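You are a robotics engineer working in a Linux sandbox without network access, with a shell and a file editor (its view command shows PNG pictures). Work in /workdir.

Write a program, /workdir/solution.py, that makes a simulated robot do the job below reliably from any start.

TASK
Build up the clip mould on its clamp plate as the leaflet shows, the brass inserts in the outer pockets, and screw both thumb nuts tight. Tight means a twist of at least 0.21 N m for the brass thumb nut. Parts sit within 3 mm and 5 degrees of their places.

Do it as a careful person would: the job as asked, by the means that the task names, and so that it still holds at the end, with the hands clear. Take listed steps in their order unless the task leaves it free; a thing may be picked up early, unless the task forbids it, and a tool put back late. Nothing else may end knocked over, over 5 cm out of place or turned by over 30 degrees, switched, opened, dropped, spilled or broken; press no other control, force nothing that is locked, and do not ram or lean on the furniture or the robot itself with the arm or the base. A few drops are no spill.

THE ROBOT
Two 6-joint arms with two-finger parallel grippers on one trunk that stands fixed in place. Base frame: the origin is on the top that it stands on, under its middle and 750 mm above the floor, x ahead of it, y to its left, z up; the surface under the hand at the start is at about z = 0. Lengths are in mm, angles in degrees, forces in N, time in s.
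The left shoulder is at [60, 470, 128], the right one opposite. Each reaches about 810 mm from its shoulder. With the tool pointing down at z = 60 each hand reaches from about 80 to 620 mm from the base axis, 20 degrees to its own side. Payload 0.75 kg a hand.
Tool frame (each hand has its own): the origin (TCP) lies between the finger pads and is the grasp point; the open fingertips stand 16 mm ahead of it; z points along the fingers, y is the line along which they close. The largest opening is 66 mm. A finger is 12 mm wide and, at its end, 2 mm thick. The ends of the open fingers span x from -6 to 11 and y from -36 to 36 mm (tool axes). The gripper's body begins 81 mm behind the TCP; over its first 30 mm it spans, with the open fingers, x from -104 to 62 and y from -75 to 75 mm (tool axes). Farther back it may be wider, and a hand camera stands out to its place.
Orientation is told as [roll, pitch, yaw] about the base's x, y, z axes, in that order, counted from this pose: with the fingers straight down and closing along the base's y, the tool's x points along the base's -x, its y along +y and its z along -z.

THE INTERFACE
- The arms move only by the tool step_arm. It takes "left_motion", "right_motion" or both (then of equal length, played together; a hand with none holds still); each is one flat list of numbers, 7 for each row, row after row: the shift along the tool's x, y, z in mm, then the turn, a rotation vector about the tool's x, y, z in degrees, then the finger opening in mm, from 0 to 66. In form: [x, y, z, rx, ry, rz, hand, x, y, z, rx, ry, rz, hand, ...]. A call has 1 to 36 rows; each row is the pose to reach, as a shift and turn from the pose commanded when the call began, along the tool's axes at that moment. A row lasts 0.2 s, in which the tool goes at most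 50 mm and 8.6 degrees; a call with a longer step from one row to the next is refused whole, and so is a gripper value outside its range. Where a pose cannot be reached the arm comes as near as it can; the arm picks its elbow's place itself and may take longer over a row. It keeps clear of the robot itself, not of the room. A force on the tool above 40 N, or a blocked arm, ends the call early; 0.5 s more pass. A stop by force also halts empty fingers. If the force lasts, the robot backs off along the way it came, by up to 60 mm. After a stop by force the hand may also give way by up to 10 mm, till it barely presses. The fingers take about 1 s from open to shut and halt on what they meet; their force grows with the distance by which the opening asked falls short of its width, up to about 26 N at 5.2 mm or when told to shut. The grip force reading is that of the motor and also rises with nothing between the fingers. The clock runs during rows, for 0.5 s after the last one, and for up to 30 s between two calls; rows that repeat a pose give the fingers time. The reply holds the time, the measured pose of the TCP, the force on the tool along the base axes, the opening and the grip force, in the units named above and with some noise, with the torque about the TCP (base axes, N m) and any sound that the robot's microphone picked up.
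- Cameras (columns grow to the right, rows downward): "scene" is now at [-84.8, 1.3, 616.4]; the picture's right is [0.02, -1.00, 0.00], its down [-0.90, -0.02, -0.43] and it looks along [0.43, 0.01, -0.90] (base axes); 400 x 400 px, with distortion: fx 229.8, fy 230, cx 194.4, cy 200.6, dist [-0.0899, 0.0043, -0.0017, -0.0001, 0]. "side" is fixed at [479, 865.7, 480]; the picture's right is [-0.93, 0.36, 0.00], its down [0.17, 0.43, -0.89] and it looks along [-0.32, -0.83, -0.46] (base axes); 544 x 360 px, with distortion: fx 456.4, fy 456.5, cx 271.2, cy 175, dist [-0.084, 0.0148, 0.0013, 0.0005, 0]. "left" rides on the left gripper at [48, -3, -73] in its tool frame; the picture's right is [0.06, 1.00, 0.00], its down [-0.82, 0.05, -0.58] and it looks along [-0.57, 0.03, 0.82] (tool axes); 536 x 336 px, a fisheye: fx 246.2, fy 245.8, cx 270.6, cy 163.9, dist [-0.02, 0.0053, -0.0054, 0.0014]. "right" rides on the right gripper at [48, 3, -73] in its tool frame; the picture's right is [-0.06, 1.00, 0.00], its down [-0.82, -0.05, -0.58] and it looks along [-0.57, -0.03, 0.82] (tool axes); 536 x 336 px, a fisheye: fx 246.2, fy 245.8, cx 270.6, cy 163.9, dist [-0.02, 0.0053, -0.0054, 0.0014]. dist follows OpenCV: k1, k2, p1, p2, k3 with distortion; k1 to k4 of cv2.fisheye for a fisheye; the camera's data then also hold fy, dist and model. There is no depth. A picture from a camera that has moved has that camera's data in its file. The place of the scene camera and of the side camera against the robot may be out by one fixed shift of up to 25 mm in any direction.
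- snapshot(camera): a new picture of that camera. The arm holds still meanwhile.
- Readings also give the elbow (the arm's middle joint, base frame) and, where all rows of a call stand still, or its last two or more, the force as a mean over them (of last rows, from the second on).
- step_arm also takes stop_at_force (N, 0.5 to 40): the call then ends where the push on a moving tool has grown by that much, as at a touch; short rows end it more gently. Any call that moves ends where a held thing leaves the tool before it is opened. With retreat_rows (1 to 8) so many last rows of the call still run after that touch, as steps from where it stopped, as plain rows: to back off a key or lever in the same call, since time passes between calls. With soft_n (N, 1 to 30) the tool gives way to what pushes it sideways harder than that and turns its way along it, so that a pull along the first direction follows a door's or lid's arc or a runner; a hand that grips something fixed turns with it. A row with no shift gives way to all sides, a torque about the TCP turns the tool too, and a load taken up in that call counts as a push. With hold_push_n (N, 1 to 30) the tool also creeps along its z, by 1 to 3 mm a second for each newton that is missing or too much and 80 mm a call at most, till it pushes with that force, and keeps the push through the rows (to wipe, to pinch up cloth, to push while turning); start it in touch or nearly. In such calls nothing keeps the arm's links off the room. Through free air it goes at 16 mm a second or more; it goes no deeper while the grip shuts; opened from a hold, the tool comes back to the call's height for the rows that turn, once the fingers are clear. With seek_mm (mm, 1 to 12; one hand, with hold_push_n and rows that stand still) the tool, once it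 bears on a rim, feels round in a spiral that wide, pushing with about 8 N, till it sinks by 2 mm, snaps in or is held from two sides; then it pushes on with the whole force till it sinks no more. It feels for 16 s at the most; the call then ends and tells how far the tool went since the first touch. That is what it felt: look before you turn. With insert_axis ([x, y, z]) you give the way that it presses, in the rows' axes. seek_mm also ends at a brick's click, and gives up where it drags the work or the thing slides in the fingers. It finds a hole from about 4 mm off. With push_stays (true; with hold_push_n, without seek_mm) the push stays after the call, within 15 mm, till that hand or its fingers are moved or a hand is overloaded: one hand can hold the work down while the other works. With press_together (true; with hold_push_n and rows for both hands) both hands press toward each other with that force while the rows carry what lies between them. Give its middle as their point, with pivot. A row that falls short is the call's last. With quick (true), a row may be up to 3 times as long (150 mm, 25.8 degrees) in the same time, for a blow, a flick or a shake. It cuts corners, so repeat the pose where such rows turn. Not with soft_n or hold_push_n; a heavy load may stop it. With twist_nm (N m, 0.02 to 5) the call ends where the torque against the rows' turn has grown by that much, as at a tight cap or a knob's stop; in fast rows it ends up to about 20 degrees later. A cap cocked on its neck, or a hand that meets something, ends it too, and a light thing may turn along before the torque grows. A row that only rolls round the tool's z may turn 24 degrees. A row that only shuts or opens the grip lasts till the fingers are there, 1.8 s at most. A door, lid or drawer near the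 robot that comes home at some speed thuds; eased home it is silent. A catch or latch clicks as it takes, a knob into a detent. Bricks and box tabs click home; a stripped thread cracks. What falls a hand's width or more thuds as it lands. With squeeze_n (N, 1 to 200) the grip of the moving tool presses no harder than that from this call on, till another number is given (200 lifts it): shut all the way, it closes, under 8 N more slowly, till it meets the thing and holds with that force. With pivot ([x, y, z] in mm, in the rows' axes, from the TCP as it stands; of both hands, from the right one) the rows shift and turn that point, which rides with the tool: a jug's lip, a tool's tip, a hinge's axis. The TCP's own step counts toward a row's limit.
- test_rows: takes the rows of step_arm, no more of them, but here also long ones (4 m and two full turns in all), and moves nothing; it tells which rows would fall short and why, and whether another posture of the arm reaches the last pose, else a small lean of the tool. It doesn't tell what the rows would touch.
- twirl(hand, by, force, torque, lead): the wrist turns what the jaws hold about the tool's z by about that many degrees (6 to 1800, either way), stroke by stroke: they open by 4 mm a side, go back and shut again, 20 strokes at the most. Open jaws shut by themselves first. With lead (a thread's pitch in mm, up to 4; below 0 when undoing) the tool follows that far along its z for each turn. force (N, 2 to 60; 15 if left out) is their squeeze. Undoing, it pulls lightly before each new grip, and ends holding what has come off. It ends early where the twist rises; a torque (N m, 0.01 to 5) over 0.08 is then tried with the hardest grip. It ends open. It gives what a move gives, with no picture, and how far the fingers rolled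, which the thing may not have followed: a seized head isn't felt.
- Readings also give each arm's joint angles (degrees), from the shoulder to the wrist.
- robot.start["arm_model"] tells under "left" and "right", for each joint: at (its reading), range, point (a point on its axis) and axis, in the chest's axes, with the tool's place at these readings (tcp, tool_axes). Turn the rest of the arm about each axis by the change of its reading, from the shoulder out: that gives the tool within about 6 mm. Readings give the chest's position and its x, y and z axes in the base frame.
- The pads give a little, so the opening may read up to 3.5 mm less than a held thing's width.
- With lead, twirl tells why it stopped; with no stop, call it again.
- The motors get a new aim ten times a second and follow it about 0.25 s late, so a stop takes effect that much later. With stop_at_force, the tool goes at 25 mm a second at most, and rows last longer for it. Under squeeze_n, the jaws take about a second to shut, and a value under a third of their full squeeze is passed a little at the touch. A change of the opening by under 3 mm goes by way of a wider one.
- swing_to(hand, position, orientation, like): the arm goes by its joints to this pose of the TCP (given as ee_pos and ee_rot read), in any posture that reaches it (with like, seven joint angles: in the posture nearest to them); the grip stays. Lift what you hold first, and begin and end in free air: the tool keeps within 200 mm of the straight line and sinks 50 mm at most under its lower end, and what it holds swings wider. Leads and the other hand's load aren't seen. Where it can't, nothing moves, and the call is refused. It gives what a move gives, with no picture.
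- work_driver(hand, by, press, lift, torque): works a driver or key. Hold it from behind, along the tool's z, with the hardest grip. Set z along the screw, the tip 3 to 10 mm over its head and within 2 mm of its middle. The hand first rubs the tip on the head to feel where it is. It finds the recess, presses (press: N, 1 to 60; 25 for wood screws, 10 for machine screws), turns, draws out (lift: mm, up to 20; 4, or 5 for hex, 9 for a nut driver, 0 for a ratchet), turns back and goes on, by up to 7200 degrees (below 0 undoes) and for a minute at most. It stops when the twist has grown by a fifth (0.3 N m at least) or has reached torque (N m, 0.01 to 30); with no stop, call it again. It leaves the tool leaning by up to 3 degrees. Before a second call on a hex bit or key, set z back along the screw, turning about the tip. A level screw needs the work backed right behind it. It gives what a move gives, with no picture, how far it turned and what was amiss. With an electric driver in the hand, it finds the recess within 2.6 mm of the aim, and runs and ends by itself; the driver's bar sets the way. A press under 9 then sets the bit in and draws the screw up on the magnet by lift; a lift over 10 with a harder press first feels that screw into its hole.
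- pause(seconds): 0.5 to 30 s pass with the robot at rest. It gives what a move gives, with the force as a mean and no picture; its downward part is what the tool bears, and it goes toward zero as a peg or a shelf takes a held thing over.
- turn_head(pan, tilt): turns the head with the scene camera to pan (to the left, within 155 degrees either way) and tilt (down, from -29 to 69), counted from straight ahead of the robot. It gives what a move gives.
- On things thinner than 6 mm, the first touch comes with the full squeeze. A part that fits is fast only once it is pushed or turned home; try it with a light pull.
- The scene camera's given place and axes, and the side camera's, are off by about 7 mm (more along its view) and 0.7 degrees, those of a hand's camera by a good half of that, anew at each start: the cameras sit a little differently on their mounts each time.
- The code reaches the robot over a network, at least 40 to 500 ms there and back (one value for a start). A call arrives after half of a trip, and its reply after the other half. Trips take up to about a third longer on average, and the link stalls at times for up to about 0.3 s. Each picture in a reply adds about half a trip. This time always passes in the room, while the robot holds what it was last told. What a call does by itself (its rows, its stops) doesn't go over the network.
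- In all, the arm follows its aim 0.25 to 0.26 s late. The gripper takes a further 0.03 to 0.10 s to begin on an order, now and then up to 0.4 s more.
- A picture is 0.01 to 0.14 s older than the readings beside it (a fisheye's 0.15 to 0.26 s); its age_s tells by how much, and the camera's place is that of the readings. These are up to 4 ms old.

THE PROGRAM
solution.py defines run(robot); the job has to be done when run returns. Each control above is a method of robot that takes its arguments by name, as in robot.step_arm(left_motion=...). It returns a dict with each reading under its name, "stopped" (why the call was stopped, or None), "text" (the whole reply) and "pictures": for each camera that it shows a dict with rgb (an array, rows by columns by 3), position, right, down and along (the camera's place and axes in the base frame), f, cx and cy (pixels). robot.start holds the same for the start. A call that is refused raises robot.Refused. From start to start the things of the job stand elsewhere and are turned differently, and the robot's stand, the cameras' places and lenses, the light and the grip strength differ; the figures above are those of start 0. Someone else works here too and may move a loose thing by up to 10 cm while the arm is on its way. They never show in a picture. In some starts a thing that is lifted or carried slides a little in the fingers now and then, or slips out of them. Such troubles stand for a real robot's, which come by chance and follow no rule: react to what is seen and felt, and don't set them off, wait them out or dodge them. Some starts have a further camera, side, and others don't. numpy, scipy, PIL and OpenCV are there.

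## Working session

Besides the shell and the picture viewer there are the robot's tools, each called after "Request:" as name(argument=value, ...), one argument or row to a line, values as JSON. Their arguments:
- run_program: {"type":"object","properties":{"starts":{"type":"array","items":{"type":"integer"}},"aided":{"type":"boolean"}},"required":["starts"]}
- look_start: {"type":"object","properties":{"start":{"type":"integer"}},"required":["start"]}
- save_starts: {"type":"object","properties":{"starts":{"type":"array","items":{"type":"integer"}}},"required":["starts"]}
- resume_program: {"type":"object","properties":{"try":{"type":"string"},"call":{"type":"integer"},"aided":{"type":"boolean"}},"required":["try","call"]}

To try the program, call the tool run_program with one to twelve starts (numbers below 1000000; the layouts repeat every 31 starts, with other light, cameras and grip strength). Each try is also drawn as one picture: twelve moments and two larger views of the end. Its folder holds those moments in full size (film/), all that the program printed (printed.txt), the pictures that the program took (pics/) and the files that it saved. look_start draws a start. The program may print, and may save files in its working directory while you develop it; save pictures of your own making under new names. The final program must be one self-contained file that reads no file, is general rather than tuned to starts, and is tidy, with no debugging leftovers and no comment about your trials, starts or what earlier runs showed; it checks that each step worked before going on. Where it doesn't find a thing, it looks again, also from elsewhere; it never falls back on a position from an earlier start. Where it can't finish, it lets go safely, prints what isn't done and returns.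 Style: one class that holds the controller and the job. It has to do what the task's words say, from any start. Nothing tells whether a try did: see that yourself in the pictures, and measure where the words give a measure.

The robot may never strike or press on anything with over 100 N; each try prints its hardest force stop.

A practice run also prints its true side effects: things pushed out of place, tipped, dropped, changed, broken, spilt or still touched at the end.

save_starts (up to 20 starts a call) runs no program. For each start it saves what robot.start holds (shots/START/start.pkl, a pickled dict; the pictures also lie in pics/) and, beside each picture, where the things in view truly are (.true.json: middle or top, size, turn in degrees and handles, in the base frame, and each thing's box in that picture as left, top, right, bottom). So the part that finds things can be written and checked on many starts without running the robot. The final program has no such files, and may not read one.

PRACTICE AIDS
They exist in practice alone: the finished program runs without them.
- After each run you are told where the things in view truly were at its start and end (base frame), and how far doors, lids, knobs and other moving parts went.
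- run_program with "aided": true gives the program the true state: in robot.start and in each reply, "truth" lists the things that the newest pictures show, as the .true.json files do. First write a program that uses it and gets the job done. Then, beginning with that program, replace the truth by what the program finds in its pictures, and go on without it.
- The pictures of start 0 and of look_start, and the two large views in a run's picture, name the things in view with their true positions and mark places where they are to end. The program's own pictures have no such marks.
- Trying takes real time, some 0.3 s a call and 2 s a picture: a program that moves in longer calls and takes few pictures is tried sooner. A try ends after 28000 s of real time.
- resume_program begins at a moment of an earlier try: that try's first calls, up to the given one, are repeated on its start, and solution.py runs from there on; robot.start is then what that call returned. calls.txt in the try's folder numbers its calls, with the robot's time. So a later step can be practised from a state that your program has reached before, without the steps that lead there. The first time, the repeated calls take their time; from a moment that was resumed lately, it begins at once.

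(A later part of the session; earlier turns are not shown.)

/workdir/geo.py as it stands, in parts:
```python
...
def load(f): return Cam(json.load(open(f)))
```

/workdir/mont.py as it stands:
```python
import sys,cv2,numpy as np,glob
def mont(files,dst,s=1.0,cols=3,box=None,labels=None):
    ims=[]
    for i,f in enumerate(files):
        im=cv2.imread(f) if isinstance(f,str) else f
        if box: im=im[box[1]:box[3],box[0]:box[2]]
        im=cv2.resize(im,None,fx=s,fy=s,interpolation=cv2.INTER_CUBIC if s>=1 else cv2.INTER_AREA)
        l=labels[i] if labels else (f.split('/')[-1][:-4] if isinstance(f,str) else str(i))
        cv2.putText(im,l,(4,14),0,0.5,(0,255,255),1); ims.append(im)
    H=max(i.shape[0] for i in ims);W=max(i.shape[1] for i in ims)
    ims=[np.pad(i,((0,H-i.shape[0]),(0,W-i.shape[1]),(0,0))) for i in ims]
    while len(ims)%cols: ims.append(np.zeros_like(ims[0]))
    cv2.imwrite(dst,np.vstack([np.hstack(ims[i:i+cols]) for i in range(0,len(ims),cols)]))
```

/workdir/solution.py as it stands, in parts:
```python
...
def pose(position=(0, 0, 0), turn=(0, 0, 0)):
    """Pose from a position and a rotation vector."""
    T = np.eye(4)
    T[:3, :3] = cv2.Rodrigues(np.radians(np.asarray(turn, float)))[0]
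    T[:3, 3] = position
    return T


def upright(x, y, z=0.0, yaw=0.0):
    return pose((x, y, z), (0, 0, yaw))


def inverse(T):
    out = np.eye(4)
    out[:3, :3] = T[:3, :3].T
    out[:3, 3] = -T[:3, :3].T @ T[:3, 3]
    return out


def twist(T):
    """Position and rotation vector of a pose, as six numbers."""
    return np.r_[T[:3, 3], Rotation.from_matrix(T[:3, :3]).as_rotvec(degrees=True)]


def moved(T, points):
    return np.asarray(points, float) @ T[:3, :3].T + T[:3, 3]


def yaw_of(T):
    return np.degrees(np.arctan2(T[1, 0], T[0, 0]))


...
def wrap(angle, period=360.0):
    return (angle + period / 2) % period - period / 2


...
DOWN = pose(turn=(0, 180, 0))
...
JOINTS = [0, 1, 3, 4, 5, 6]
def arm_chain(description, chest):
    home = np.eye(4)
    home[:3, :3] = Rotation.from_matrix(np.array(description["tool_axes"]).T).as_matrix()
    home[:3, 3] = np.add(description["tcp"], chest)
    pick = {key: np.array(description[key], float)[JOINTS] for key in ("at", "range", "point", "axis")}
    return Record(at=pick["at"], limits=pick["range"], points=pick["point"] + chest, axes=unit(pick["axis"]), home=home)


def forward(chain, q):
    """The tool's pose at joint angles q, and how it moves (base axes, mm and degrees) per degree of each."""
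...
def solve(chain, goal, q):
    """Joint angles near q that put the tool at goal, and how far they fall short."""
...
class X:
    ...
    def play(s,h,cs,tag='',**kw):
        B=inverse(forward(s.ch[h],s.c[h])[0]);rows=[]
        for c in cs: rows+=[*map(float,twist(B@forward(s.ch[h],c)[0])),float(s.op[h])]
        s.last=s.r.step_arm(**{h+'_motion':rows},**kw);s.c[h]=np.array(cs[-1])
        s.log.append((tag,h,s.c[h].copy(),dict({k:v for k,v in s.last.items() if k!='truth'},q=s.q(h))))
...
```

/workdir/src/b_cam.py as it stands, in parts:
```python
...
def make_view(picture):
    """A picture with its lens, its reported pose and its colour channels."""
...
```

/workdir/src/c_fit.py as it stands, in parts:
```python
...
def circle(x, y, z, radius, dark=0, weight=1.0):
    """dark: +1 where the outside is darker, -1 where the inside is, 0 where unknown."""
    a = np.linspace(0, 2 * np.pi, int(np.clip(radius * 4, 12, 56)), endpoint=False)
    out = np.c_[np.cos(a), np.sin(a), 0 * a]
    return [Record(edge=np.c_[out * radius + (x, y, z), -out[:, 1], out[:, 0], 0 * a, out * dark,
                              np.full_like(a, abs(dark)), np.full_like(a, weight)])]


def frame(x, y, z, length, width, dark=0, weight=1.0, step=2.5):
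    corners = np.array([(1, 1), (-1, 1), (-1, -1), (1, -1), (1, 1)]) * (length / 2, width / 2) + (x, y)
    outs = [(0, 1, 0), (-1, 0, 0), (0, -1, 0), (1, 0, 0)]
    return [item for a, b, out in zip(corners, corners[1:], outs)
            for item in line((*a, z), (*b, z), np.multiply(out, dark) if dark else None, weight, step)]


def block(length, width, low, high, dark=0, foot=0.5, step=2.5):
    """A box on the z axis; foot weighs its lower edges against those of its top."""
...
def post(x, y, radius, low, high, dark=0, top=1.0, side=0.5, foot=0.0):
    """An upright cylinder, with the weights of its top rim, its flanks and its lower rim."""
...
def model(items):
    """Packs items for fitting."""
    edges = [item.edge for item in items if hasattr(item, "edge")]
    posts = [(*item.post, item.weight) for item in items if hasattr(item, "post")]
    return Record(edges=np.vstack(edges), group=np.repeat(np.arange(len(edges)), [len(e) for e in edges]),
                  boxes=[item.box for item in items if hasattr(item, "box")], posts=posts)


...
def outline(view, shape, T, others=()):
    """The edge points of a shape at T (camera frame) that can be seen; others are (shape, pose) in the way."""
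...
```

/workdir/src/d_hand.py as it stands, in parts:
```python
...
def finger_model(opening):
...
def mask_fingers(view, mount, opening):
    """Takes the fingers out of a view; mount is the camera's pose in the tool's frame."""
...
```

View /workdir/v/a.png

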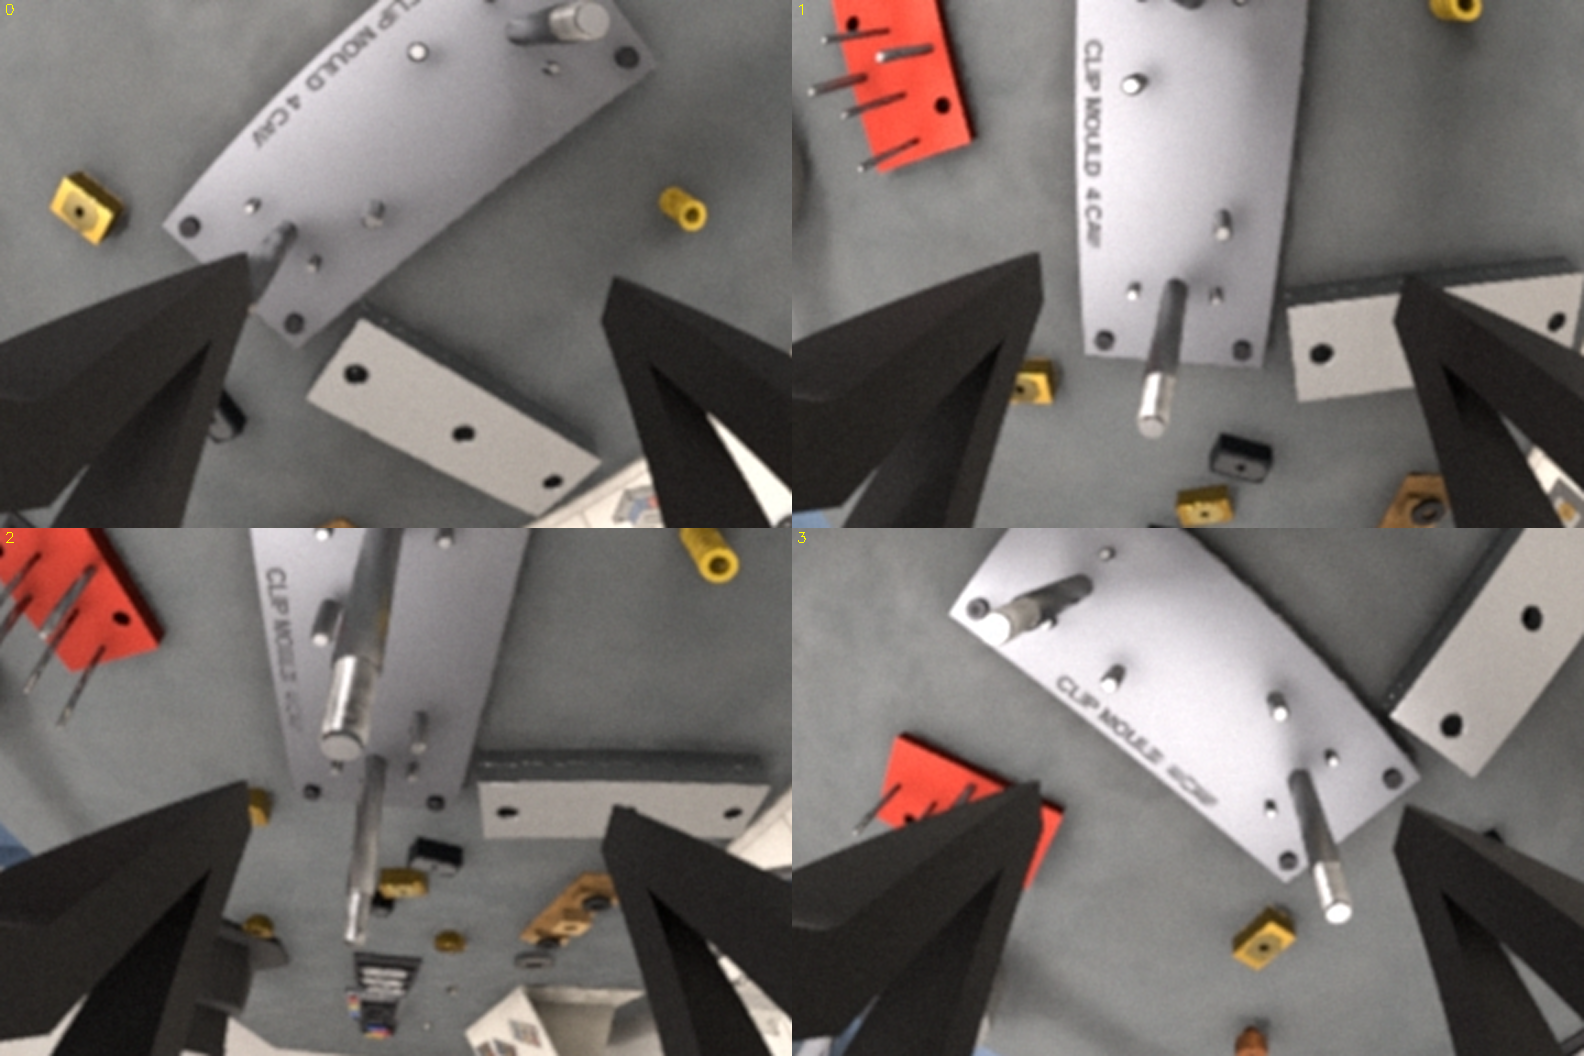

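View /workdir/start0/pics/000_side.png

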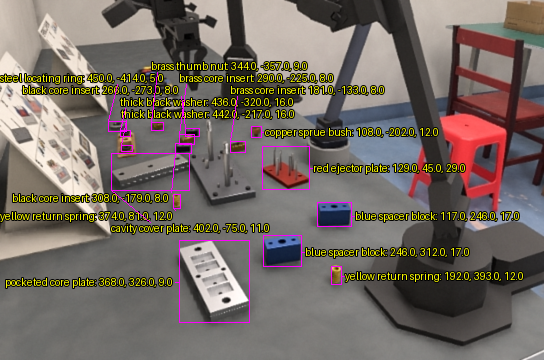

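```bash
cd /workdir; cat > src/f_parts.py <<'E'


# ---------------------------------------------------------------- the kit
# Each part has its origin in the middle of its underside, with x along the mould's length.

PLATE_TOP, PILLAR_TOP, STUD_TOP, STUD_X = 14.0, 85.0, 110.0, 66.0
BOTH = (-1, 1)


def clamp_plate_items():
    items = block(214, 90.5, 0, PLATE_TOP, step=4)
    for a in BOTH:
        items += post(a * STUD_X, 0, 5.8, PLATE_TOP, PILLAR_TOP, top=0, foot=0.3)
        items += post(a * STUD_X, 0, 4.7, PILLAR_TOP, STUD_TOP)
        items += post(a * 29, a * 19, 4, PLATE_TOP, 29, top=0.5, side=0.3, foot=0.3)
        for b in BOTH:
            items += post(a * 96, b * 34, 5.1, PLATE_TOP, PLATE_TOP + 2, -1, side=0, foot=0.5)
            items += post(a * STUD_X, b * 19, 3, PLATE_TOP, 20, top=0.3, side=0.3, foot=0.3)
    return items


def spacer_items():
    return (block(26, 56, 0, 34, foot=0.7) + circle(0, 0, 34, 6.3, -1)
            + circle(0, 19, 34, 3.3, -1) + circle(0, -19, 34, 3.3, -1))


def ejector_items():
    items = block(100, 56, 0, 9.5)
    for a in BOTH:
        items += circle(a * 29, a * 19, 9.5, 4.3, -1) + post(0, a * 20, 3, 9.5, 51.5, foot=0.3)
        items += post(a * 17, 0, 2, 9.5, 58, foot=0.3) + post(a * 41, 0, 2, 9.5, 58, foot=0.3)
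    return items


def core_items():
    items = block(160, 56, 0, 18, 1, foot=0.3, step=3)
    for a in BOTH:
        items += circle(a * STUD_X, 0, 18, 6.15, -1) + circle(0, a * 20, 18, 3.6, -1)
        items += frame(a * 17, 0, 18, 21, 35) + frame(a * 41, 0, 18, 21, 35)
    return items


def cover_items():
    return block(160, 56, 0, 22, 1, foot=0.3, step=3) + [
        item for x in (-STUD_X, 0, STUD_X) for item in circle(x, 0, 22, 6.15, -1)]


def insert_items():
    return block(20, 34, 0, 16, foot=0.7, step=1.5) + circle(0, 0, 16, 2.9, -1, 0.5)


def tube_items(radius, bore, low, high):
    return post(0, 0, radius, low, high, side=1, foot=0.5) + circle(0, 0, high, bore, -1)


def bush_items():
    return (post(0, 0, 12, 10.5, 23, top=0, side=1, foot=0.7) + circle(0, 0, 24.5, 10.9)
            + circle(0, 0, 24.5, 2.3, -1) + post(0, 0, 5.8, 0, 10.5, top=0, side=1, foot=0.7))


def kind(name, items, size, tips, entry, seats, round_=False, rest=0.0):
    """tips: height of the finger tips on the part; entry: height at which it first meets the mould."""
    return Record(name=name, items=items, shape=model(items), size=np.array(size, float), tips=tips, entry=entry,
                  seats=[np.array(seat, float) for seat in seats], round=round_, rest=rest)


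SPACER = kind("spacer", spacer_items(), (26, 56, 34), 18, STUD_TOP, [(a * STUD_X, 0, 14) for a in BOTH])
EJECTOR = kind("ejector plate", ejector_items(), (100, 56, 58), 3, 29, [(0, 0, 14)])
SPRING = kind("spring", tube_items(7, 3.8, 0, 23), (14, 14, 23), 12, 65.5, [(0, a * 20, 23.5) for a in BOTH], True)
CORE = kind("core plate", core_items(), (160, 56, 18), 4, STUD_TOP, [(0, 0, 48)])
BRASS_INSERT = kind("brass insert", insert_items(), (20, 34, 16), 10, 72, [(a * 41, 0, 58) for a in BOTH])
BLACK_INSERT = kind("black insert", insert_items(), (20, 34, 16), 10, 72, [(a * 17, 0, 58) for a in BOTH])
COVER = kind("cover plate", cover_items(), (160, 56, 22), 7, STUD_TOP, [(0, 0, 66)])
BUSH = kind("sprue bush", bush_items(), (24, 24, 24.5), 14, 88, [(0, 0, 77.5)], True)
RING = kind("locating ring", tube_items(24, 12.2, 0, 10), (48, 48, 10), 2.5, 102, [(0, 0, 88)], True)
WASHER = kind("washer", tube_items(13, 5.4, 0, 5), (26, 26, 5), 0.5, STUD_TOP,
              [(a * STUD_X, 0, 88) for a in BOTH], True, 13)
NUT = kind("thumb nut", tube_items(15, 5, 5.5, 17), (30, 30, 17), 7, STUD_TOP,
           [(a * STUD_X, 0, 93) for a in BOTH], True)
KINDS = [SPACER, EJECTOR, SPRING, CORE, BRASS_INSERT, BLACK_INSERT, COVER, BUSH, RING, WASHER, NUT]


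def shifted(items, offset):
    out = []
    for item in items:
        if hasattr(item, "edge"):
            out.append(Record(edge=item.edge + np.r_[offset, np.zeros(8)]))
        elif hasattr(item, "box"):
            out.append(Record(box=item.box + offset))
        else:
            out.append(Record(post=np.add(item.post, (*offset[:2], 0, offset[2], offset[2])), weight=item.weight))
    return out
E
cat > src/z_job.py <<'E'


# ---------------------------------------------------------------- the controller and the job

class Trouble(Exception):
    """A step did not work."""


TRAVEL_Z = 165.0
PLAY = np.array([0.21, 1.05, 0.40, 0.20, 0.28, 0.25])       # half the dead band of each joint, to begin with


class MouldBuilder:
    def __init__(self, robot):
        self.robot = robot
        start = robot.start
        self.arms = [Record(name=name, side=side, chain=arm_chain(start["arm_model"][name], start["chest position"]),
                            jaws=66.0, centre=np.zeros(6), play=PLAY.copy(), way=np.zeros(6),
                            doubt=np.tile(np.diag([0.5, 0.1]) ** 2, (6, 1, 1)), lean=np.zeros(2), lean_doubt=9.0,
                            held=None)
                     for name, side in (("left", 1), ("right", -1))]
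        self.read(start)
        for arm in self.arms:
            arm.aim = solve(arm.chain, pose(arm.T[:3, 3] + (0, 0, 3)) @ DOWN, arm.q)[0]
            view = make_view(start["pictures"][arm.name])
            arm.nominal_mount = inverse(arm.T) @ view.T
            found = locate(view, finger_model(arm.opening), inverse(arm.nominal_mount), (9, 8, 10),
                           (5, 5, 5, 0.25, 0.25, 0.25))
            arm.mount = inverse(found.T)
        self.built = clamp_plate_items()
        self.mould = None

    # ------------------------------------------------------------ moving

    def read(self, reply):
        self.reply = reply
        for arm in self.arms:
            arm.T = pose(reply[arm.name + "_ee_pos"])
            arm.T[:3, :3] = Rotation.from_euler("xyz", reply[arm.name + "_ee_rot"], degrees=True).as_matrix()
            arm.T = arm.T @ DOWN
            arm.opening = reply[arm.name + "_opening"]
            q = np.array(reply[arm.name + "_joint angles"], float)[JOINTS]
            T, J = forward(arm.chain, q)
            weight = 1 / np.array([0.1, 0.1, 0.1, 0.06, 0.06, 0.06])
            miss, J = np.r_[arm.T[:3, 3] - T[:3, 3], twist(arm.T @ inverse(T))[3:]] * weight, J * weight[:, None]
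            arm.q = q + np.linalg.solve(J.T @ J + np.eye(6) / 0.04 ** 2, J.T @ miss)

    def send(self, arm, aims, **options):
        """Commands a run of joint aims, in as many rows and calls as the limits ask for."""
        rows, last = [], arm.aim
        for aim in aims:
            step = twist(inverse(forward(arm.chain, last)[0]) @ forward(arm.chain, aim)[0])
            count = int(max(np.linalg.norm(step[:3]) / 46, np.linalg.norm(step[3:]) / 8.2)) + 1
            rows += [last + (aim - last) * i / count for i in range(1, count + 1)]
            last = aim
        while rows:
            part, rows = rows[:36], rows[36:]
            back = inverse(forward(arm.chain, arm.aim)[0])
            motion = [float(v) for aim in part for v in (*twist(back @ forward(arm.chain, aim)[0]), arm.jaws)]
            self.read(self.robot.step_arm(**{arm.name + "_motion": motion}, **options))
            arm.aim = part[-1]

    def follow(self, arm, path, hold=2, free=True, **options):
        """Takes the joints along a path, leading each by the dead band on the side to which it goes."""
        before, last, aims = arm.q.copy(), arm.q.copy(), []
        for q in path:
            going = np.abs(q - last) > 0.04
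            arm.way = np.where(going, np.sign(q - last), arm.way)
            last = np.where(going, q, last)
            aims.append(q + arm.centre + arm.way * arm.play)
        self.send(arm, aims + aims[-1:] * hold, **options)
        if free:
            self.learn_play(arm, before)

    def learn_play(self, arm, before):
        """Updates the middle and the width of each joint's dead band from where it came to rest."""
        travel = np.abs(arm.q - before)
        for j in range(6):
            P = arm.doubt[j] + np.diag([0.003 + 0.004 * travel.max(), 0.0003 * travel.max() * PLAY[j] ** 2])
            if travel[j] > 0.12:
                h = np.array([1, arm.way[j]])
                gain = P @ h / (h @ P @ h + 0.02)
                miss = arm.aim[j] - arm.q[j] - arm.centre[j] - arm.way[j] * arm.play[j]
                arm.centre[j] += gain[0] * miss
                arm.play[j] = np.clip(arm.play[j] + gain[1] * miss, 0.3 * PLAY[j], 2 * PLAY[j])
                P = P - np.outer(gain, h @ P)
            arm.doubt[j] = P

    def joints_for(self, arm, goal):
        """The joint angles that reach goal with the elbow up, or None."""
        offset = goal[:2, 3] - arm.chain.points[0, :2]
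        guess = arm.chain.at.copy()
        home = arm.chain.home[:2, 3] - arm.chain.points[0, :2]
        swing = wrap(np.degrees(np.arctan2(offset[1], offset[0]) - np.arctan2(home[1], home[0])))
        guess[0] += swing * arm.chain.axes[0, 2]
        guess[5] = wrap(guess[5] + (yaw_of(goal) - yaw_of(arm.chain.home) - swing) * np.sign(arm.chain.axes[5, 2]))
        q, short = solve(arm.chain, goal, guess)
        q[5] = wrap(q[5])
        inside = (q > arm.chain.limits[:, 0] + 4) & (q < arm.chain.limits[:, 1] - 4)
        return q if short < 0.1 and inside.all() else None

    def straight(self, arm, goal, pace=25.0):
        """The joint path of a straight move."""
        step = twist(inverse(arm.T) @ goal)
        count = int(max(np.linalg.norm(step[:3]) / pace, np.linalg.norm(step[3:]) / 8)) + 1
        path, q = [], arm.q
        for share in np.arange(1, count + 1) / count:
            q = solve(arm.chain, arm.T @ pose(step[:3] * share, step[3:] * share), q)[0]
            path.append(q)
        return path

    def move(self, arm, goal, pace=25.0, **options):
        self.follow(arm, self.straight(arm, goal, pace), **options)

    def travel(self, arm, goal):
        """Rises, swings over at a safe height and comes down on goal."""
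        level = max(TRAVEL_Z, goal[2, 3])
        path = []
        if arm.T[2, 3] < level - 10:
            path += self.straight(arm, pose((0, 0, level - arm.T[2, 3])) @ arm.T, 35)
        first = path[-1] if path else arm.q
        last = self.joints_for(arm, pose((0, 0, level - goal[2, 3])) @ goal)
        if last is None:
            raise Trouble("a place is out of reach")
        count = int(max(np.abs(last - first) / (4.5, 5, 5, 7, 7, 7))) + 1
        for share in np.arange(1, count + 1) / count:
            q = first + (last - first) * share
            T = forward(arm.chain, q)[0]
            path.append(solve(arm.chain, pose((0, 0, max(level - T[2, 3], 0))) @ T, q)[0])
        count = int((level - goal[2, 3]) / 30 + 0.99)
        for i in range(count - 1, -1, -1):
            path.append(solve(arm.chain, pose((0, 0, (level - goal[2, 3]) * i / count)) @ goal, path[-1])[0])
        self.follow(arm, path, hold=3)

    def settle(self, arm, goal, point=(0, 0, 0), within=(0.5, 1.5, 0.7), tries=8):
        """Nudges single joints until a point of the tool is at its goal: across, in height and in turn."""
        scale = 1 / np.array([within[0], within[0], within[1], within[2], within[2], within[2]])
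        for _ in range(tries):
            lever = arm.T[:3, :3] @ point
            miss = np.r_[moved(goal, point) - moved(arm.T, point), twist(goal @ inverse(arm.T))[3:]] * scale
            if max(np.hypot(*miss[:2]), abs(miss[2]), np.hypot(*miss[3:5]), abs(miss[5])) < 1:
                return True
            J = forward(arm.chain, arm.q)[1]
            J[:3] += np.radians(np.cross(J[3:].T, lever)).T
            J = J * scale[:, None]
            jitter = (J ** 2).sum(0) * np.array([0.05, 0.17, 0.14, 0.14, 0.14, 0.14]) ** 2
            best, step = np.inf, None
            for choice in range(1, 64):
                use = (choice >> np.arange(6)) % 2 > 0
                part = np.linalg.lstsq(J[:, use], miss, rcond=None)[0]
                cost = ((J[:, use] @ part - miss) ** 2).sum() + jitter[use].sum()
                if cost < best:
                    best, step = cost, np.zeros(6)
                    step[use] = part
            self.nudge(arm, step)
        return False

    def nudge(self, arm, step):
        """Turns some joints a little, and leaves the aims of the others as they are."""
        before, way = arm.q.copy(), np.sign(step)
        aim = arm.q + step + arm.centre + way * arm.play
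        same = way == arm.way
        aim = np.where(same, way * np.maximum(way * aim, way * arm.aim + np.minimum(np.abs(step), 0.12)), aim)
        arm.way = np.where(way != 0, way, arm.way)
        self.send(arm, [np.where(way != 0, aim, arm.aim)])
        self.learn_play(arm, before)

    def set_jaws(self, arm, opening, **options):
        arm.jaws = float(np.clip(opening, 0, 66))
        self.send(arm, [arm.aim] * 2, **options)

    # ------------------------------------------------------------ looking

    def level_frame(self, arm):
        """The true upright, as this arm's readings tell it."""
        waist = pose(turn=(0, 0, arm.q[0] * arm.chain.axes[0, 2]))
        return pose(turn=moved(waist, (*arm.lean, 0)))

    def levelled(self, arm, T):
        """An upright pose in this arm's readings, at the place and yaw of T."""
        out = self.level_frame(arm) @ upright(0, 0, 0, yaw_of(T))
        out[:3, 3] = T[:3, 3]
        return out

    def look(self, arm):
        view = make_view(self.robot.snapshot(camera=arm.name)["pictures"][arm.name])
        arm.T = view.T @ inverse(arm.nominal_mount)
        view.T = arm.T @ arm.mount
        mask_fingers(view, arm.mount, arm.opening)
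        return view

    def sight(self, arm, view, shape, guess, span, yaws=(0,), others=()):
        """Finds something that stands upright near guess, and learns from it how the arm leans."""
        back, doubt = inverse(view.T), np.sqrt(arm.lean_doubt + 0.1)
        spread = (span[0] + 1, span[1] + 1, span[2] + 1, doubt, doubt, 4 if len(yaws) else 0.01)
        found = locate(view, shape, back @ self.levelled(arm, guess), span, spread, yaws or (0,), others)
        found.T = view.T @ found.T
        if found.share > 0.5:
            waist = pose(turn=(0, 0, -arm.q[0] * arm.chain.axes[0, 2]))
            up = moved(waist, found.T[:3, 2])
            arm.lean = np.degrees([-up[1], up[0]])
            arm.lean_doubt = max(found.cov[3, 3], found.cov[4, 4])
        return found

    def sight_held(self, arm, view, span=(2, 1, 2)):
        """Finds the held part; its pose in the tool's frame is kept."""
        held = arm.held
        spread = (2, 2, 2, 2, 2, 0.01 if held.kind.round else 1.5)
        found = locate(view, held.kind.shape, inverse(arm.mount) @ held.T, span, spread)
        held.T = arm.mount @ found.T
        return found

    # ------------------------------------------------------------ handling

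    def grip_pose(self, part, yaw):
        """The tool's pose in the frame of a part that it grips."""
        return upright(0, 0, part.tips + TIP_Z, yaw) @ DOWN @ pose((-PAD_X, 0, 0))

    def pick(self, arm, part, place, yaw):
        grip = self.grip_pose(part, yaw)
        width = part.size[1] if abs(wrap(yaw, 180)) < 45 else part.size[0]
        arm.jaws = min(width + 18, 66.0)
        arm.lean_doubt += 1.5
        yaws = () if part.round else (-4, 0, 4)
        self.travel(arm, self.levelled(arm, place) @ pose((0, 0, 125 - part.tips - TIP_Z)) @ grip)
        place = self.sight(arm, self.look(arm), part.shape, place, (25, 25, 10), yaws).T
        above = part.size[2] - part.tips + 10
        self.move(arm, place @ pose((0, 0, above)) @ grip, hold=3)
        place = self.sight(arm, self.look(arm), part.shape, place, (5, 5, 5), yaws[1:2]).T
        self.settle(arm, place @ pose((0, 0, above)) @ grip, (0, 0, TIP_Z), (1.5, 4, 1.5))
        self.move(arm, place @ pose((0, 0, 1)) @ grip, 10)
        self.settle(arm, place @ grip, (0, 0, TIP_Z), (1.2, 1.2, 1.2))
        self.set_jaws(arm, 0)
        if abs(arm.opening + 1.5 - width) > 4:
            raise Trouble("the grip is empty")
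        arm.held = Record(kind=part, T=inverse(arm.T) @ place)
        self.move(arm, place @ pose((0, 0, 30)) @ grip, 10, hold=3)
        self.sight_held(arm, self.look(arm))

    def sight_mould(self, arm, view, guess, span):
        others = [(arm.held.kind.shape, inverse(arm.mount) @ arm.held.T)] if arm.held else []
        return self.sight(arm, view, model(self.built), guess, span, (0,) if span[0] < 8 else (-3, 0, 3), others)
E
cat > dbg.py <<'E'


# ======== development aids ========
import pickle, time
np.set_printoptions(precision=2, suppress=True, linewidth=200)
LOGF = open('dbg.txt', 'w'); FITS = []; CALLS = []
def say(*a): print(f'[{len(CALLS)}]', *a, file=LOGF, flush=True)
class Spy:
    def __init__(s, r): s.r = r; s.start = r.start; s.Refused = r.Refused
    def __getattr__(s, n):
        def f(**kw):
            rep = getattr(s.r, n)(**kw); CALLS.append((n, kw, {k: v for k, v in rep.items() if k != 'pictures'}))
            if rep.get('stopped'): say('STOPPED', n, rep['stopped'])
            for k in rep:
                if 'reach' in k or 'sound' in k or 'hear' in k: say('NOTE', k, rep[k])
            return rep
        return f
_locate = locate
def locate(view, shape, start, span, spread, yaws=(0,), others=(), keep=3):
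    r = _locate(view, shape, start, span, spread, yaws, others, keep)
    o = outline(view, shape, r.T, others)
    FITS.append((len(CALLS), o.pixels.astype(np.float32), o.weight.astype(np.float32), r.T.copy(), r.share))
    say('  fit', len(shape.edges), 'moved', twist(inverse(start) @ r.T), f'share {r.share:.2f} n {r.count:.0f} rms {r.rms:.2f} sd', np.sqrt(np.diag(r.cov)))
    return r
def dump(): pickle.dump((CALLS, FITS), open('log.pkl', 'wb'))
def truth(rep, name): return [t for t in rep['truth'] if name in t['name']]
E
cat > exp.py <<'E'
def run(robot):
    b=MouldBuilder(Spy(robot));L,R=b.arms
    try:
        for a in b.arms: say(a.chain.limits.T,a.chain.axes,a.chain.at)
        b.travel(R,pose((250,-400,260))@DOWN)
        b.pick(L,SPACER,upright(246,312,0,83-180),0)
        say('held',twist(L.held.T@b.grip_pose(SPACER,0)),L.opening)
        M=upright(268,-5,0,-90);seat=SPACER.seats[0]
        def goal(z,dx=0,dy=0): return M@pose((seat[0]+dx,seat[1]+dy,z))@inverse(L.held.T)
        def where(): return twist(inverse(M@pose((seat[0],seat[1],0)))@L.T@L.held.T)
        M=b.levelled(L,M);L.lean_doubt+=1.5
        b.travel(L,goal(140))
        v=b.look(L);b.sight_held(L,v);M=b.sight_mould(L,v,M,(25,25,8)).T;say(where())
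        b.move(L,goal(116),hold=3)
        v=b.look(L);b.sight_held(L,v);M=b.sight_mould(L,v,M,(4,4,3)).T;say(where())
        n=len(CALLS);say(b.settle(L,goal(114),L.held.T[:3,3]),len(CALLS)-n,where())
        v=b.look(L);b.sight_held(L,v);M=b.sight_mould(L,v,M,(4,4,3)).T;say(where())
        for z in (106,98,90,82,74,60,45,30,22,14,8):
            b.move(L,goal(z),8,free=False);say(z,where(),b.reply['left_force'],L.aim-L.q-L.centre-L.way*L.play)
            if where()[2]>z+10: break
        v=b.look(L);b.sight_held(L,v);M=b.sight_mould(L,v,M,(4,4,3)).T;say(where())
        b.set_jaws(L,66);b.move(L,pose((0,0,60))@L.T,hold=3);b.look(L)
    finally: dump()
E
cat > mk.sh <<'E'
#!/bin/sh
cat src/[a-z]_*.py dbg.py ${1:-exp.py} > solution.py
E
chmod +x mk.sh; ./mk.sh; python -c "import solution"; rm -f dbg.txt
```

```text
(no output)
```

Request:
run_program(
  starts=[0],
)

```text
start 0: the program ran to its end; ended at 39 s after 33 calls; force stops 0; side effects: none; picture: runs/008_start0/film.png
truly, at the start (base frame, mm): blue spacer block middle [246.0, 312.0, 17.0], turned 83.0 degrees; yellow return spring middle [374.0, 81.0, 12.0], turned 87.0 degrees; thick black washer middle [442.0, -217.0, 16.0], turned -94.0 degrees; blue spacer block middle [117.0, 246.0, 17.0], turned 73.0 degrees; yellow return spring middle [192.0, 393.0, 12.0], turned -96.0 degrees; thick black washer middle [436.0, -320.0, 16.0], turned -94.0 degrees; red ejector plate middle [129.0, 45.0, 29.0], turned 103.0 degrees; pocketed core plate middle [368.0, 326.0, 9.0], turned -86.0 degrees; brass core insert middle [181.0, -133.0, 8.0], turned -84.0 degrees; black core insert middle [308.0, -179.0, 8.0], turned -106.0 degrees; black core insert middle [266.0, -273.0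, 8.0], turned -105.0 degrees; brass core insert middle [290.0, -225.0, 8.0], turned -70.0 degrees; cavity cover plate middle [402.0, -75.0, 11.0], turned -166.0 degrees; copper sprue bush middle [108.0, -202.0, 12.0], turned -5.0 degrees; steel locating ring middle [450.0, -414.0, 5.0], turned 18.0 degrees; brass thumb nut middle [344.0, -357.0, 9.0], turned -36.0 degrees
truly, at the end (base frame, mm): blue spacer block middle [265.0, 66.0, 33.0], turned 91.0 degrees; yellow return spring middle [374.0, 81.0, 12.0], turned 87.0 degrees; thick black washer middle [442.0, -217.0, 16.0], turned -94.0 degrees; blue spacer block middle [117.0, 246.0, 17.0], turned 73.0 degrees; yellow return spring middle [192.0, 393.0, 12.0], turned -96.0 degrees; thick black washer middle [436.0, -320.0, 16.0], turned -94.0 degrees; red ejector plate middle [129.0, 45.0, 29.0], turned 103.0 degrees; pocketed core plate middle [368.0, 326.0, 9.0], turned -86.0 degrees; brass core insert middle [181.0, -133.0, 8.0], turned -84.0 degrees; black core insert middle [308.0, -179.0, 8.0], turned -106.0 degrees; black core insert middle [266.0, -273.0, 8.0], turned -105.0 degrees; brass core insert middle [290.0, -225.0, 8.0], turned -70.0 degrees; cavity cover plate middle [402.0, -75.0, 11.0], turned -166.0 degrees; copper sprue bush middle [108.0, -202.0, 12.0], turned -5.0 degrees; steel locating ring middle [450.0, -414.0, 5.0], turned 18.0 degrees; brass thumb nut middle [344.0, -357.0, 9.0], turned -36.0 degrees
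```

```bash
cd /workdir; cat runs/008_start0/dbg.txt; cat > ov.py <<'E'
# overlay fits: python ov.py RUN [from to] [scale]
import sys,pickle,glob,cv2,numpy as np
from mont import mont
run=glob.glob(f'/workdir/runs/{sys.argv[1]}*')[0]
CALLS,FITS=pickle.load(open(run+'/log.pkl','rb'))
sel=[int(x) for x in sys.argv[2].split(',')] if len(sys.argv)>2 and sys.argv[2]!='all' else None
s=float(sys.argv[3]) if len(sys.argv)>3 else 1.5
box=[int(x) for x in sys.argv[4].split(',')] if len(sys.argv)>4 else (90,0,450,260)
cols=int(sys.argv[5]) if len(sys.argv)>5 else 3
fs={int(f.split('/')[-1].split('_')[0]):f for f in glob.glob(run+'/pics/*.png')}
snaps=[i+1 for i,c in enumerate(CALLS) if c[0]=='snapshot'];keys=sorted(k for k in fs if k>0)[-len(snaps):]
ims=[];lab=[]
for n,k in zip(snaps,keys):
    if sel and not (n in sel if len(sel)!=2 else sel[0]<=n<=sel[1]): continue
    im=cv2.imread(fs[k]);im=(255*(im/255.)**.8).astype(np.uint8);im=cv2.resize(im,None,fx=s,fy=s,interpolation=cv2.INTER_CUBIC)
    for j,f in enumerate([f for f in FITS if f[0]==n]):
        for p,w in zip(f[1],f[2]): cv2.circle(im,tuple(int(round(x*16)) for x in (p+.5)*s-.5),10,[(0,255,0),(255,0,255),(255,255,0),(0,128,255)][j%4],-1,cv2.LINE_AA,4)
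    ims.append(im[int(box[1]*s):int(box[3]*s),int(box[0]*s):int(box[2]*s)].copy());lab.append(str(n))
mont(ims,'/workdir/v/a.png',1,cols,labels=lab)
E
python ov.py 008 all 1.4 90,0,450,260 3
```

```text
[0]   fit 104 moved [ 0.53  5.73 -3.52  0.33  0.02  0.18] share 0.99 n 103 rms 0.18 sd [0.06 0.06 0.15 0.12 0.15 0.11]
[0]   fit 104 moved [-0.79  2.51  5.84  0.21  0.11 -0.06] share 0.99 n 103 rms 0.15 sd [0.07 0.06 0.17 0.12 0.16 0.1 ]
[0] [[-175. -104.    2. -175. -105. -175.]
 [ 175.   70.  178.  175.  126.  175.]] [[ 0.    0.   -1.  ]
 [ 0.79  0.61  0.  ]
 [ 0.79  0.61  0.  ]
 [-0.59  0.77 -0.25]
 [ 0.79  0.61  0.  ]
 [ 0.01 -0.01  1.  ]] [ 52.4   21.65  53.77  -0.02 105.32  52.36]
[0] [[-175. -104.    2. -175. -105. -175.]
 [ 175.   70.  178.  175.  126.  175.]] [[ 0.    0.    1.  ]
 [-0.77  0.64  0.  ]
 [-0.77  0.64  0.  ]
 [ 0.63  0.76  0.16]
 [-0.77  0.64  0.  ]
 [-0.01 -0.01 -1.  ]] [50.47  9.8  70.98  0.07 99.94 50.34]
[3]   fit 231 moved [-0.33  8.9  -2.67  3.46  1.79 -0.31] share 1.00 n 128 rms 0.23 sd [0.21 0.48 0.5  0.88 0.33 0.33]
[5]   fit 231 moved [ 3.61 -3.54  1.85 -0.28 -0.4  -0.58] share 0.93 n 128 rms 0.34 sd [0.13 0.22 0.19 0.44 0.21 0.23]
[11]   fit 231 moved [-0.31 -0.42  0.   -0.73 -0.47 -0.14] share 0.85 n 102 rms 0.39 sd [0.1  0.16 0.15 0.32 0.17 0.2 ]
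[11] held [ 0.49  0.35 -0.23  0.48 -0.52 -0.06] 55.9
[13]   fit 231 moved [-0.04 -0.03  0.16  0.16 -0.12  0.09] share 0.96 n 115 rms 0.36 sd [0.1  0.16 0.15 0.31 0.16 0.19]
[13]   fit 714 moved [ 1.61  4.96 -0.16  0.1   0.93 -0.01] share 0.89 n 212 rms 0.37 sd [0.12 0.1  0.23 0.14 0.17 0.06]
[13] [ -1.8   -5.14 133.99   0.33   1.03  -0.34]
[15]   fit 231 moved [ 0.01  0.1   0.07  0.21 -0.03  0.04] share 0.96 n 115 rms 0.36 sd [0.1  0.16 0.14 0.32 0.16 0.2 ]
[15]   fit 714 moved [-0.03 -0.83 -0.92 -0.06  0.2  -0.09] share 0.90 n 220 rms 0.37 sd [0.11 0.09 0.21 0.12 0.15 0.05]
[15] [  1.18   2.85 118.18   0.53  -0.17   0.34]
[23] False 8 [  0.64   0.24 113.28  -0.17  -0.29   0.09]
[24]   fit 231 moved [ 0.01 -0.05 -0.02 -0.11 -0.04 -0.  ] share 0.97 n 116 rms 0.35 sd [0.1  0.16 0.14 0.32 0.16 0.19]
[24]   fit 714 moved [-0.43 -0.28  0.34  0.01  0.06 -0.02] share 0.90 n 218 rms 0.36 sd [0.11 0.09 0.21 0.12 0.15 0.05]
[24] [  1.41   1.15 113.21  -0.22  -0.51   0.09]
[25] 106 [ -0.91   0.43 105.79   0.21   0.21   0.15] [0.6, -1.0, 2.3] [-0.05  0.03 -0.1   0.29 -0.04 -0.25]
[26] 98 [-0.47  0.09 97.8   0.11  0.31  0.04] [0.4, -1.9, 2.1] [-0.1  -0.13  0.15  0.27 -0.28 -0.21]
[27] 90 [-0.79 -0.11 90.39  0.01  0.31  0.04] [0.7, -1.5, 2.7] [-0.05 -0.05  0.14  0.15 -0.36 -0.09]
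[28] 82 [-0.17 -0.3  85.59  0.01  0.21  0.05] [-0.2, -1.6, 14.6] [-0.09  0.06  0.6   0.05 -0.84 -0.06]
[29] 74 [ 1.46 -0.12 85.04  0.21 -0.7   0.  ] [-1.1, -2.7, 20.8] [-0.12  0.85  0.82 -0.12 -0.99  0.07]
[30]   fit 231 moved [-1.32 -0.    0.38  0.03  3.33  0.28] share 0.94 n 109 rms 0.32 sd [0.1  0.15 0.14 0.29 0.16 0.21]
[30]   fit 714 moved [-0.15 -1.87  0.06 -0.15 -0.   -0.17] share 0.85 n 213 rms 0.38 sd [0.09 0.08 0.18 0.13 0.13 0.05]
[30] [ 0.72  1.74 85.58  0.4   2.59  0.38]
```

View /workdir/v/a.png

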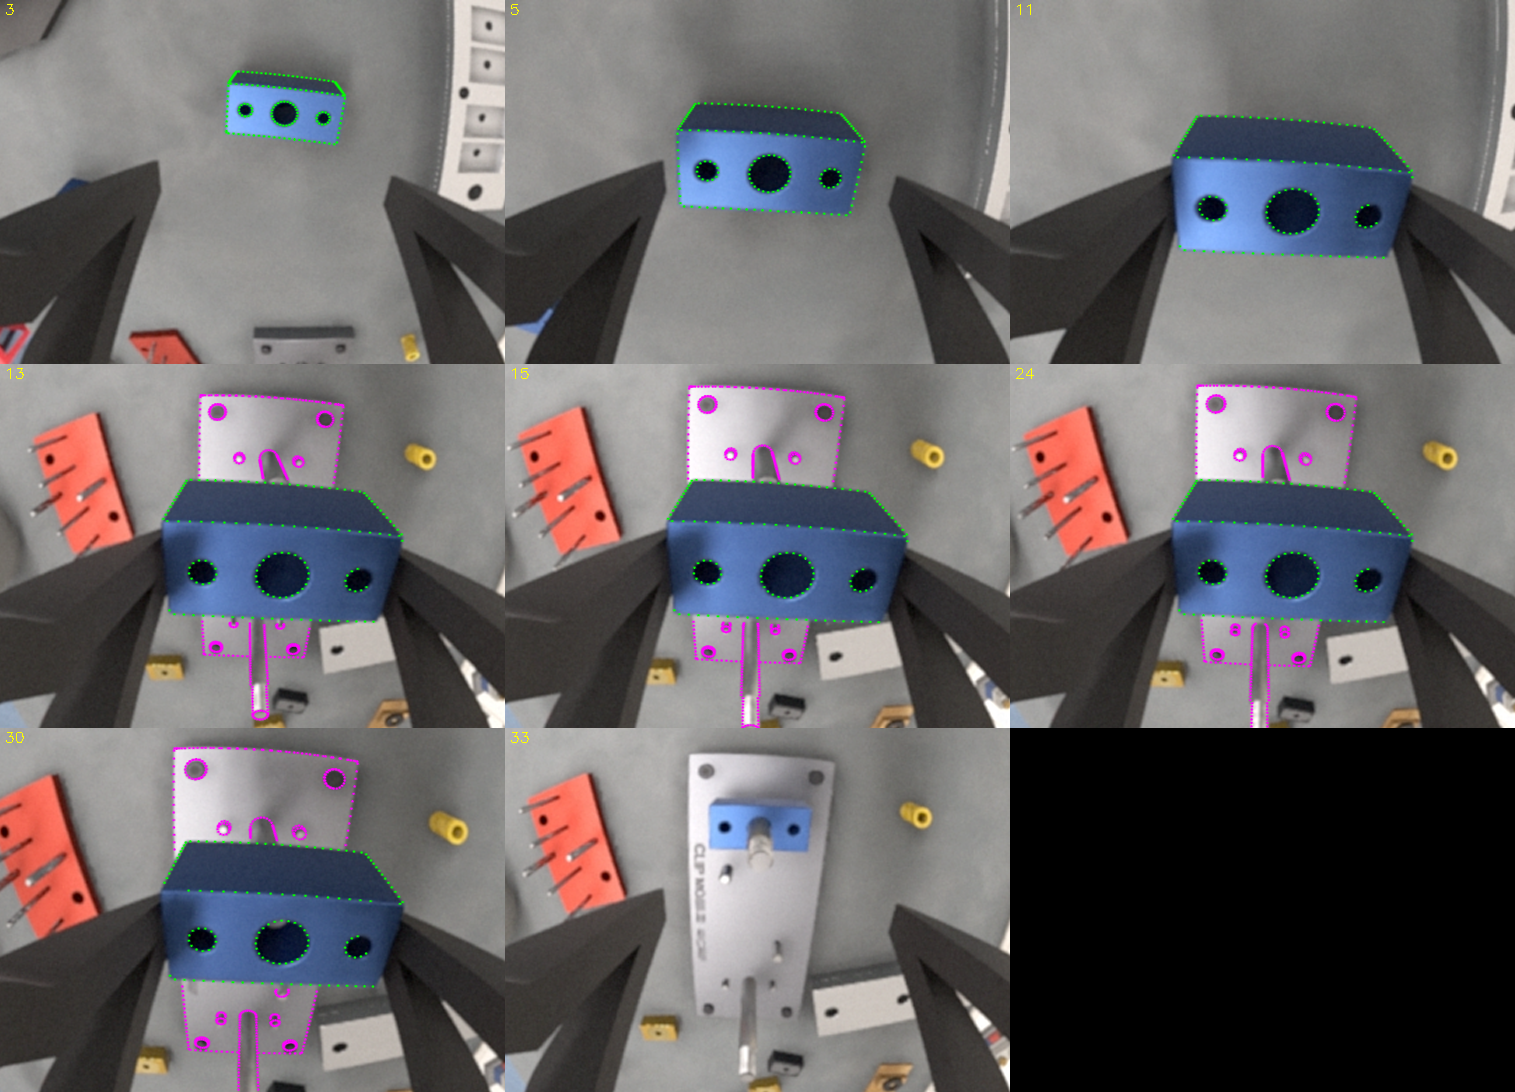

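```bash
cd /workdir; sed -n 20,36p runs/008_start0/calls.txt | cut -c1-150; cat >> dbg.py <<'E'
def checkpoint(b, name, **extra):
    pickle.dump((len(CALLS), {k: v for k, v in b.__dict__.items() if k != 'robot'}, extra), open(f'cp_{name}.pkl', 'wb')); say('CHECKPOINT', name)
def restore(robot, path):
    n, d, extra = pickle.load(open(path, 'rb')); b = MouldBuilder.__new__(MouldBuilder); b.__dict__.update(d); b.robot = Spy(robot)
    for a in b.arms:
        if a.held: a.held.kind = [k for k in KINDS if k.name == a.held.kind.name][0]
    return b, extra
E
cat > exp.py <<'E'
def run(robot):
    b=MouldBuilder(Spy(robot));L,R=b.arms
    try:
        b.travel(R,pose((250,-400,260))@DOWN)
        b.pick(L,SPACER,upright(246,312,0,83-180),0)
        M=upright(268,-5,0,-90);seat=SPACER.seats[0]
        def goal(z,dx=0,dy=0): return M@pose((seat[0]+dx,seat[1]+dy,z))@inverse(L.held.T)
        def where(): return twist(inverse(M@pose((seat[0],seat[1],0)))@L.T@L.held.T)
        def see(t=''):
            nonlocal M
            w=where();v=b.look(L);b.sight_held(L,v);M=b.sight_mould(L,v,M,(4,4,3)).T;say(t,'read',w,'seen',where(),np.array(b.reply['left_force']),L.aim-L.q)
        M=b.levelled(L,M);L.lean_doubt+=1.5
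        b.travel(L,goal(140))
        v=b.look(L);b.sight_held(L,v);M=b.sight_mould(L,v,M,(25,25,8)).T;say(where())
        b.move(L,goal(116),hold=3);see()
        b.settle(L,goal(114),L.held.T[:3,3],tries=4);see()
        b.move(L,goal(92),8,free=False);see()
        checkpoint(b,'a',M=M)
        # sideways stiffness and play
        A=forward(L.chain,L.aim)[0];a0=L.aim.copy()
        for d in ((0,5),(0,10),(0,20),(0,0),(0,-5),(0,-10),(0,-20),(0,0),(4,0),(8,0),(0,0),(-4,0),(-8,0),(0,0)):
            b.send(L,[solve(L.chain,pose(M[:3,:3]@(*d,0))@A,a0)[0]]*3);see(str(d))
        b.settle(L,goal(90,0,1.2),L.held.T[:3,3],tries=3);see()
        b.move(L,goal(84,0,1.2),8,free=False);see()
        checkpoint(b,'b',M=M)
        b.send(L,[L.aim]*3,hold_push_n=4,seek_mm=4);say(b.reply['text'][:1500]);see()
    finally: dump()
E
./mk.sh
```

```text
20 27.0 s step_arm
21 27.8 s step_arm
22 28.5 s step_arm
23 29.3 s step_arm
24 29.4 s snapshot
25 30.9 s step_arm
26 32.0 s step_arm
27 33.2 s step_arm
28 34.6 s step_arm
29 36.0 s step_arm
30 36.1 s snapshot
31 37.4 s step_arm
32 39.2 s step_arm
33 39.3 s snapshot
```

Request:
run_program(
  starts=[0],
)

```text
start 0: the program ran to its end; ended at 68 s after 56 calls; force stops 0; side effects: mould riser0 is still touched; picture: runs/009_start0/film.png
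truly, at the start (base frame, mm): blue spacer block middle [246.0, 312.0, 17.0], turned 83.0 degrees; yellow return spring middle [374.0, 81.0, 12.0], turned 87.0 degrees; thick black washer middle [442.0, -217.0, 16.0], turned -94.0 degrees; blue spacer block middle [117.0, 246.0, 17.0], turned 73.0 degrees; yellow return spring middle [192.0, 393.0, 12.0], turned -96.0 degrees; thick black washer middle [436.0, -320.0, 16.0], turned -94.0 degrees; red ejector plate middle [129.0, 45.0, 29.0], turned 103.0 degrees; pocketed core plate middle [368.0, 326.0, 9.0], turned -86.0 degrees; brass core insert middle [181.0, -133.0, 8.0], turned -84.0 degrees; black core insert middle [308.0, -179.0, 8.0], turned -106.0 degrees; black core insert middle [266.0, -273.0, 8.0], turned -105.0 degrees; brass core insert middle [290.0, -225.0, 8.0], turned -70.0 degrees; cavity cover plate middle [402.0, -75.0, 11.0], turned -166.0 degrees; copper sprue bush middle [108.0, -202.0, 12.0], turned -5.0 degrees; steel locating ring middle [450.0, -414.0, 5.0], turned 18.0 degrees; brass thumb nut middle [344.0, -357.0, 9.0], turned -36.0 degrees
truly, at the end (base frame, mm): blue spacer block middle [265.0, 66.0, 61.0], turned 90.0 degrees; yellow return spring middle [374.0, 81.0, 12.0], turned 87.0 degrees; thick black washer middle [442.0, -217.0, 16.0], turned -94.0 degrees; blue spacer block middle [117.0, 246.0, 17.0], turned 73.0 degrees; yellow return spring middle [192.0, 393.0, 12.0], turned -96.0 degrees; thick black washer middle [436.0, -320.0, 16.0], turned -94.0 degrees; red ejector plate middle [129.0, 45.0, 29.0], turned 103.0 degrees; pocketed core plate middle [368.0, 326.0, 9.0], turned -86.0 degrees; brass core insert middle [181.0, -133.0, 8.0], turned -84.0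 degrees; black core insert middle [308.0, -179.0, 8.0], turned -106.0 degrees; black core insert middle [266.0, -273.0, 8.0], turned -105.0 degrees; brass core insert middle [290.0, -225.0, 8.0], turned -70.0 degrees; cavity cover plate middle [402.0, -75.0, 11.0], turned -166.0 degrees; copper sprue bush middle [108.0, -202.0, 12.0], turned -5.0 degrees; steel locating ring middle [450.0, -414.0, 5.0], turned 18.0 degrees; brass thumb nut middle [344.0, -357.0, 9.0], turned -36.0 degrees
```

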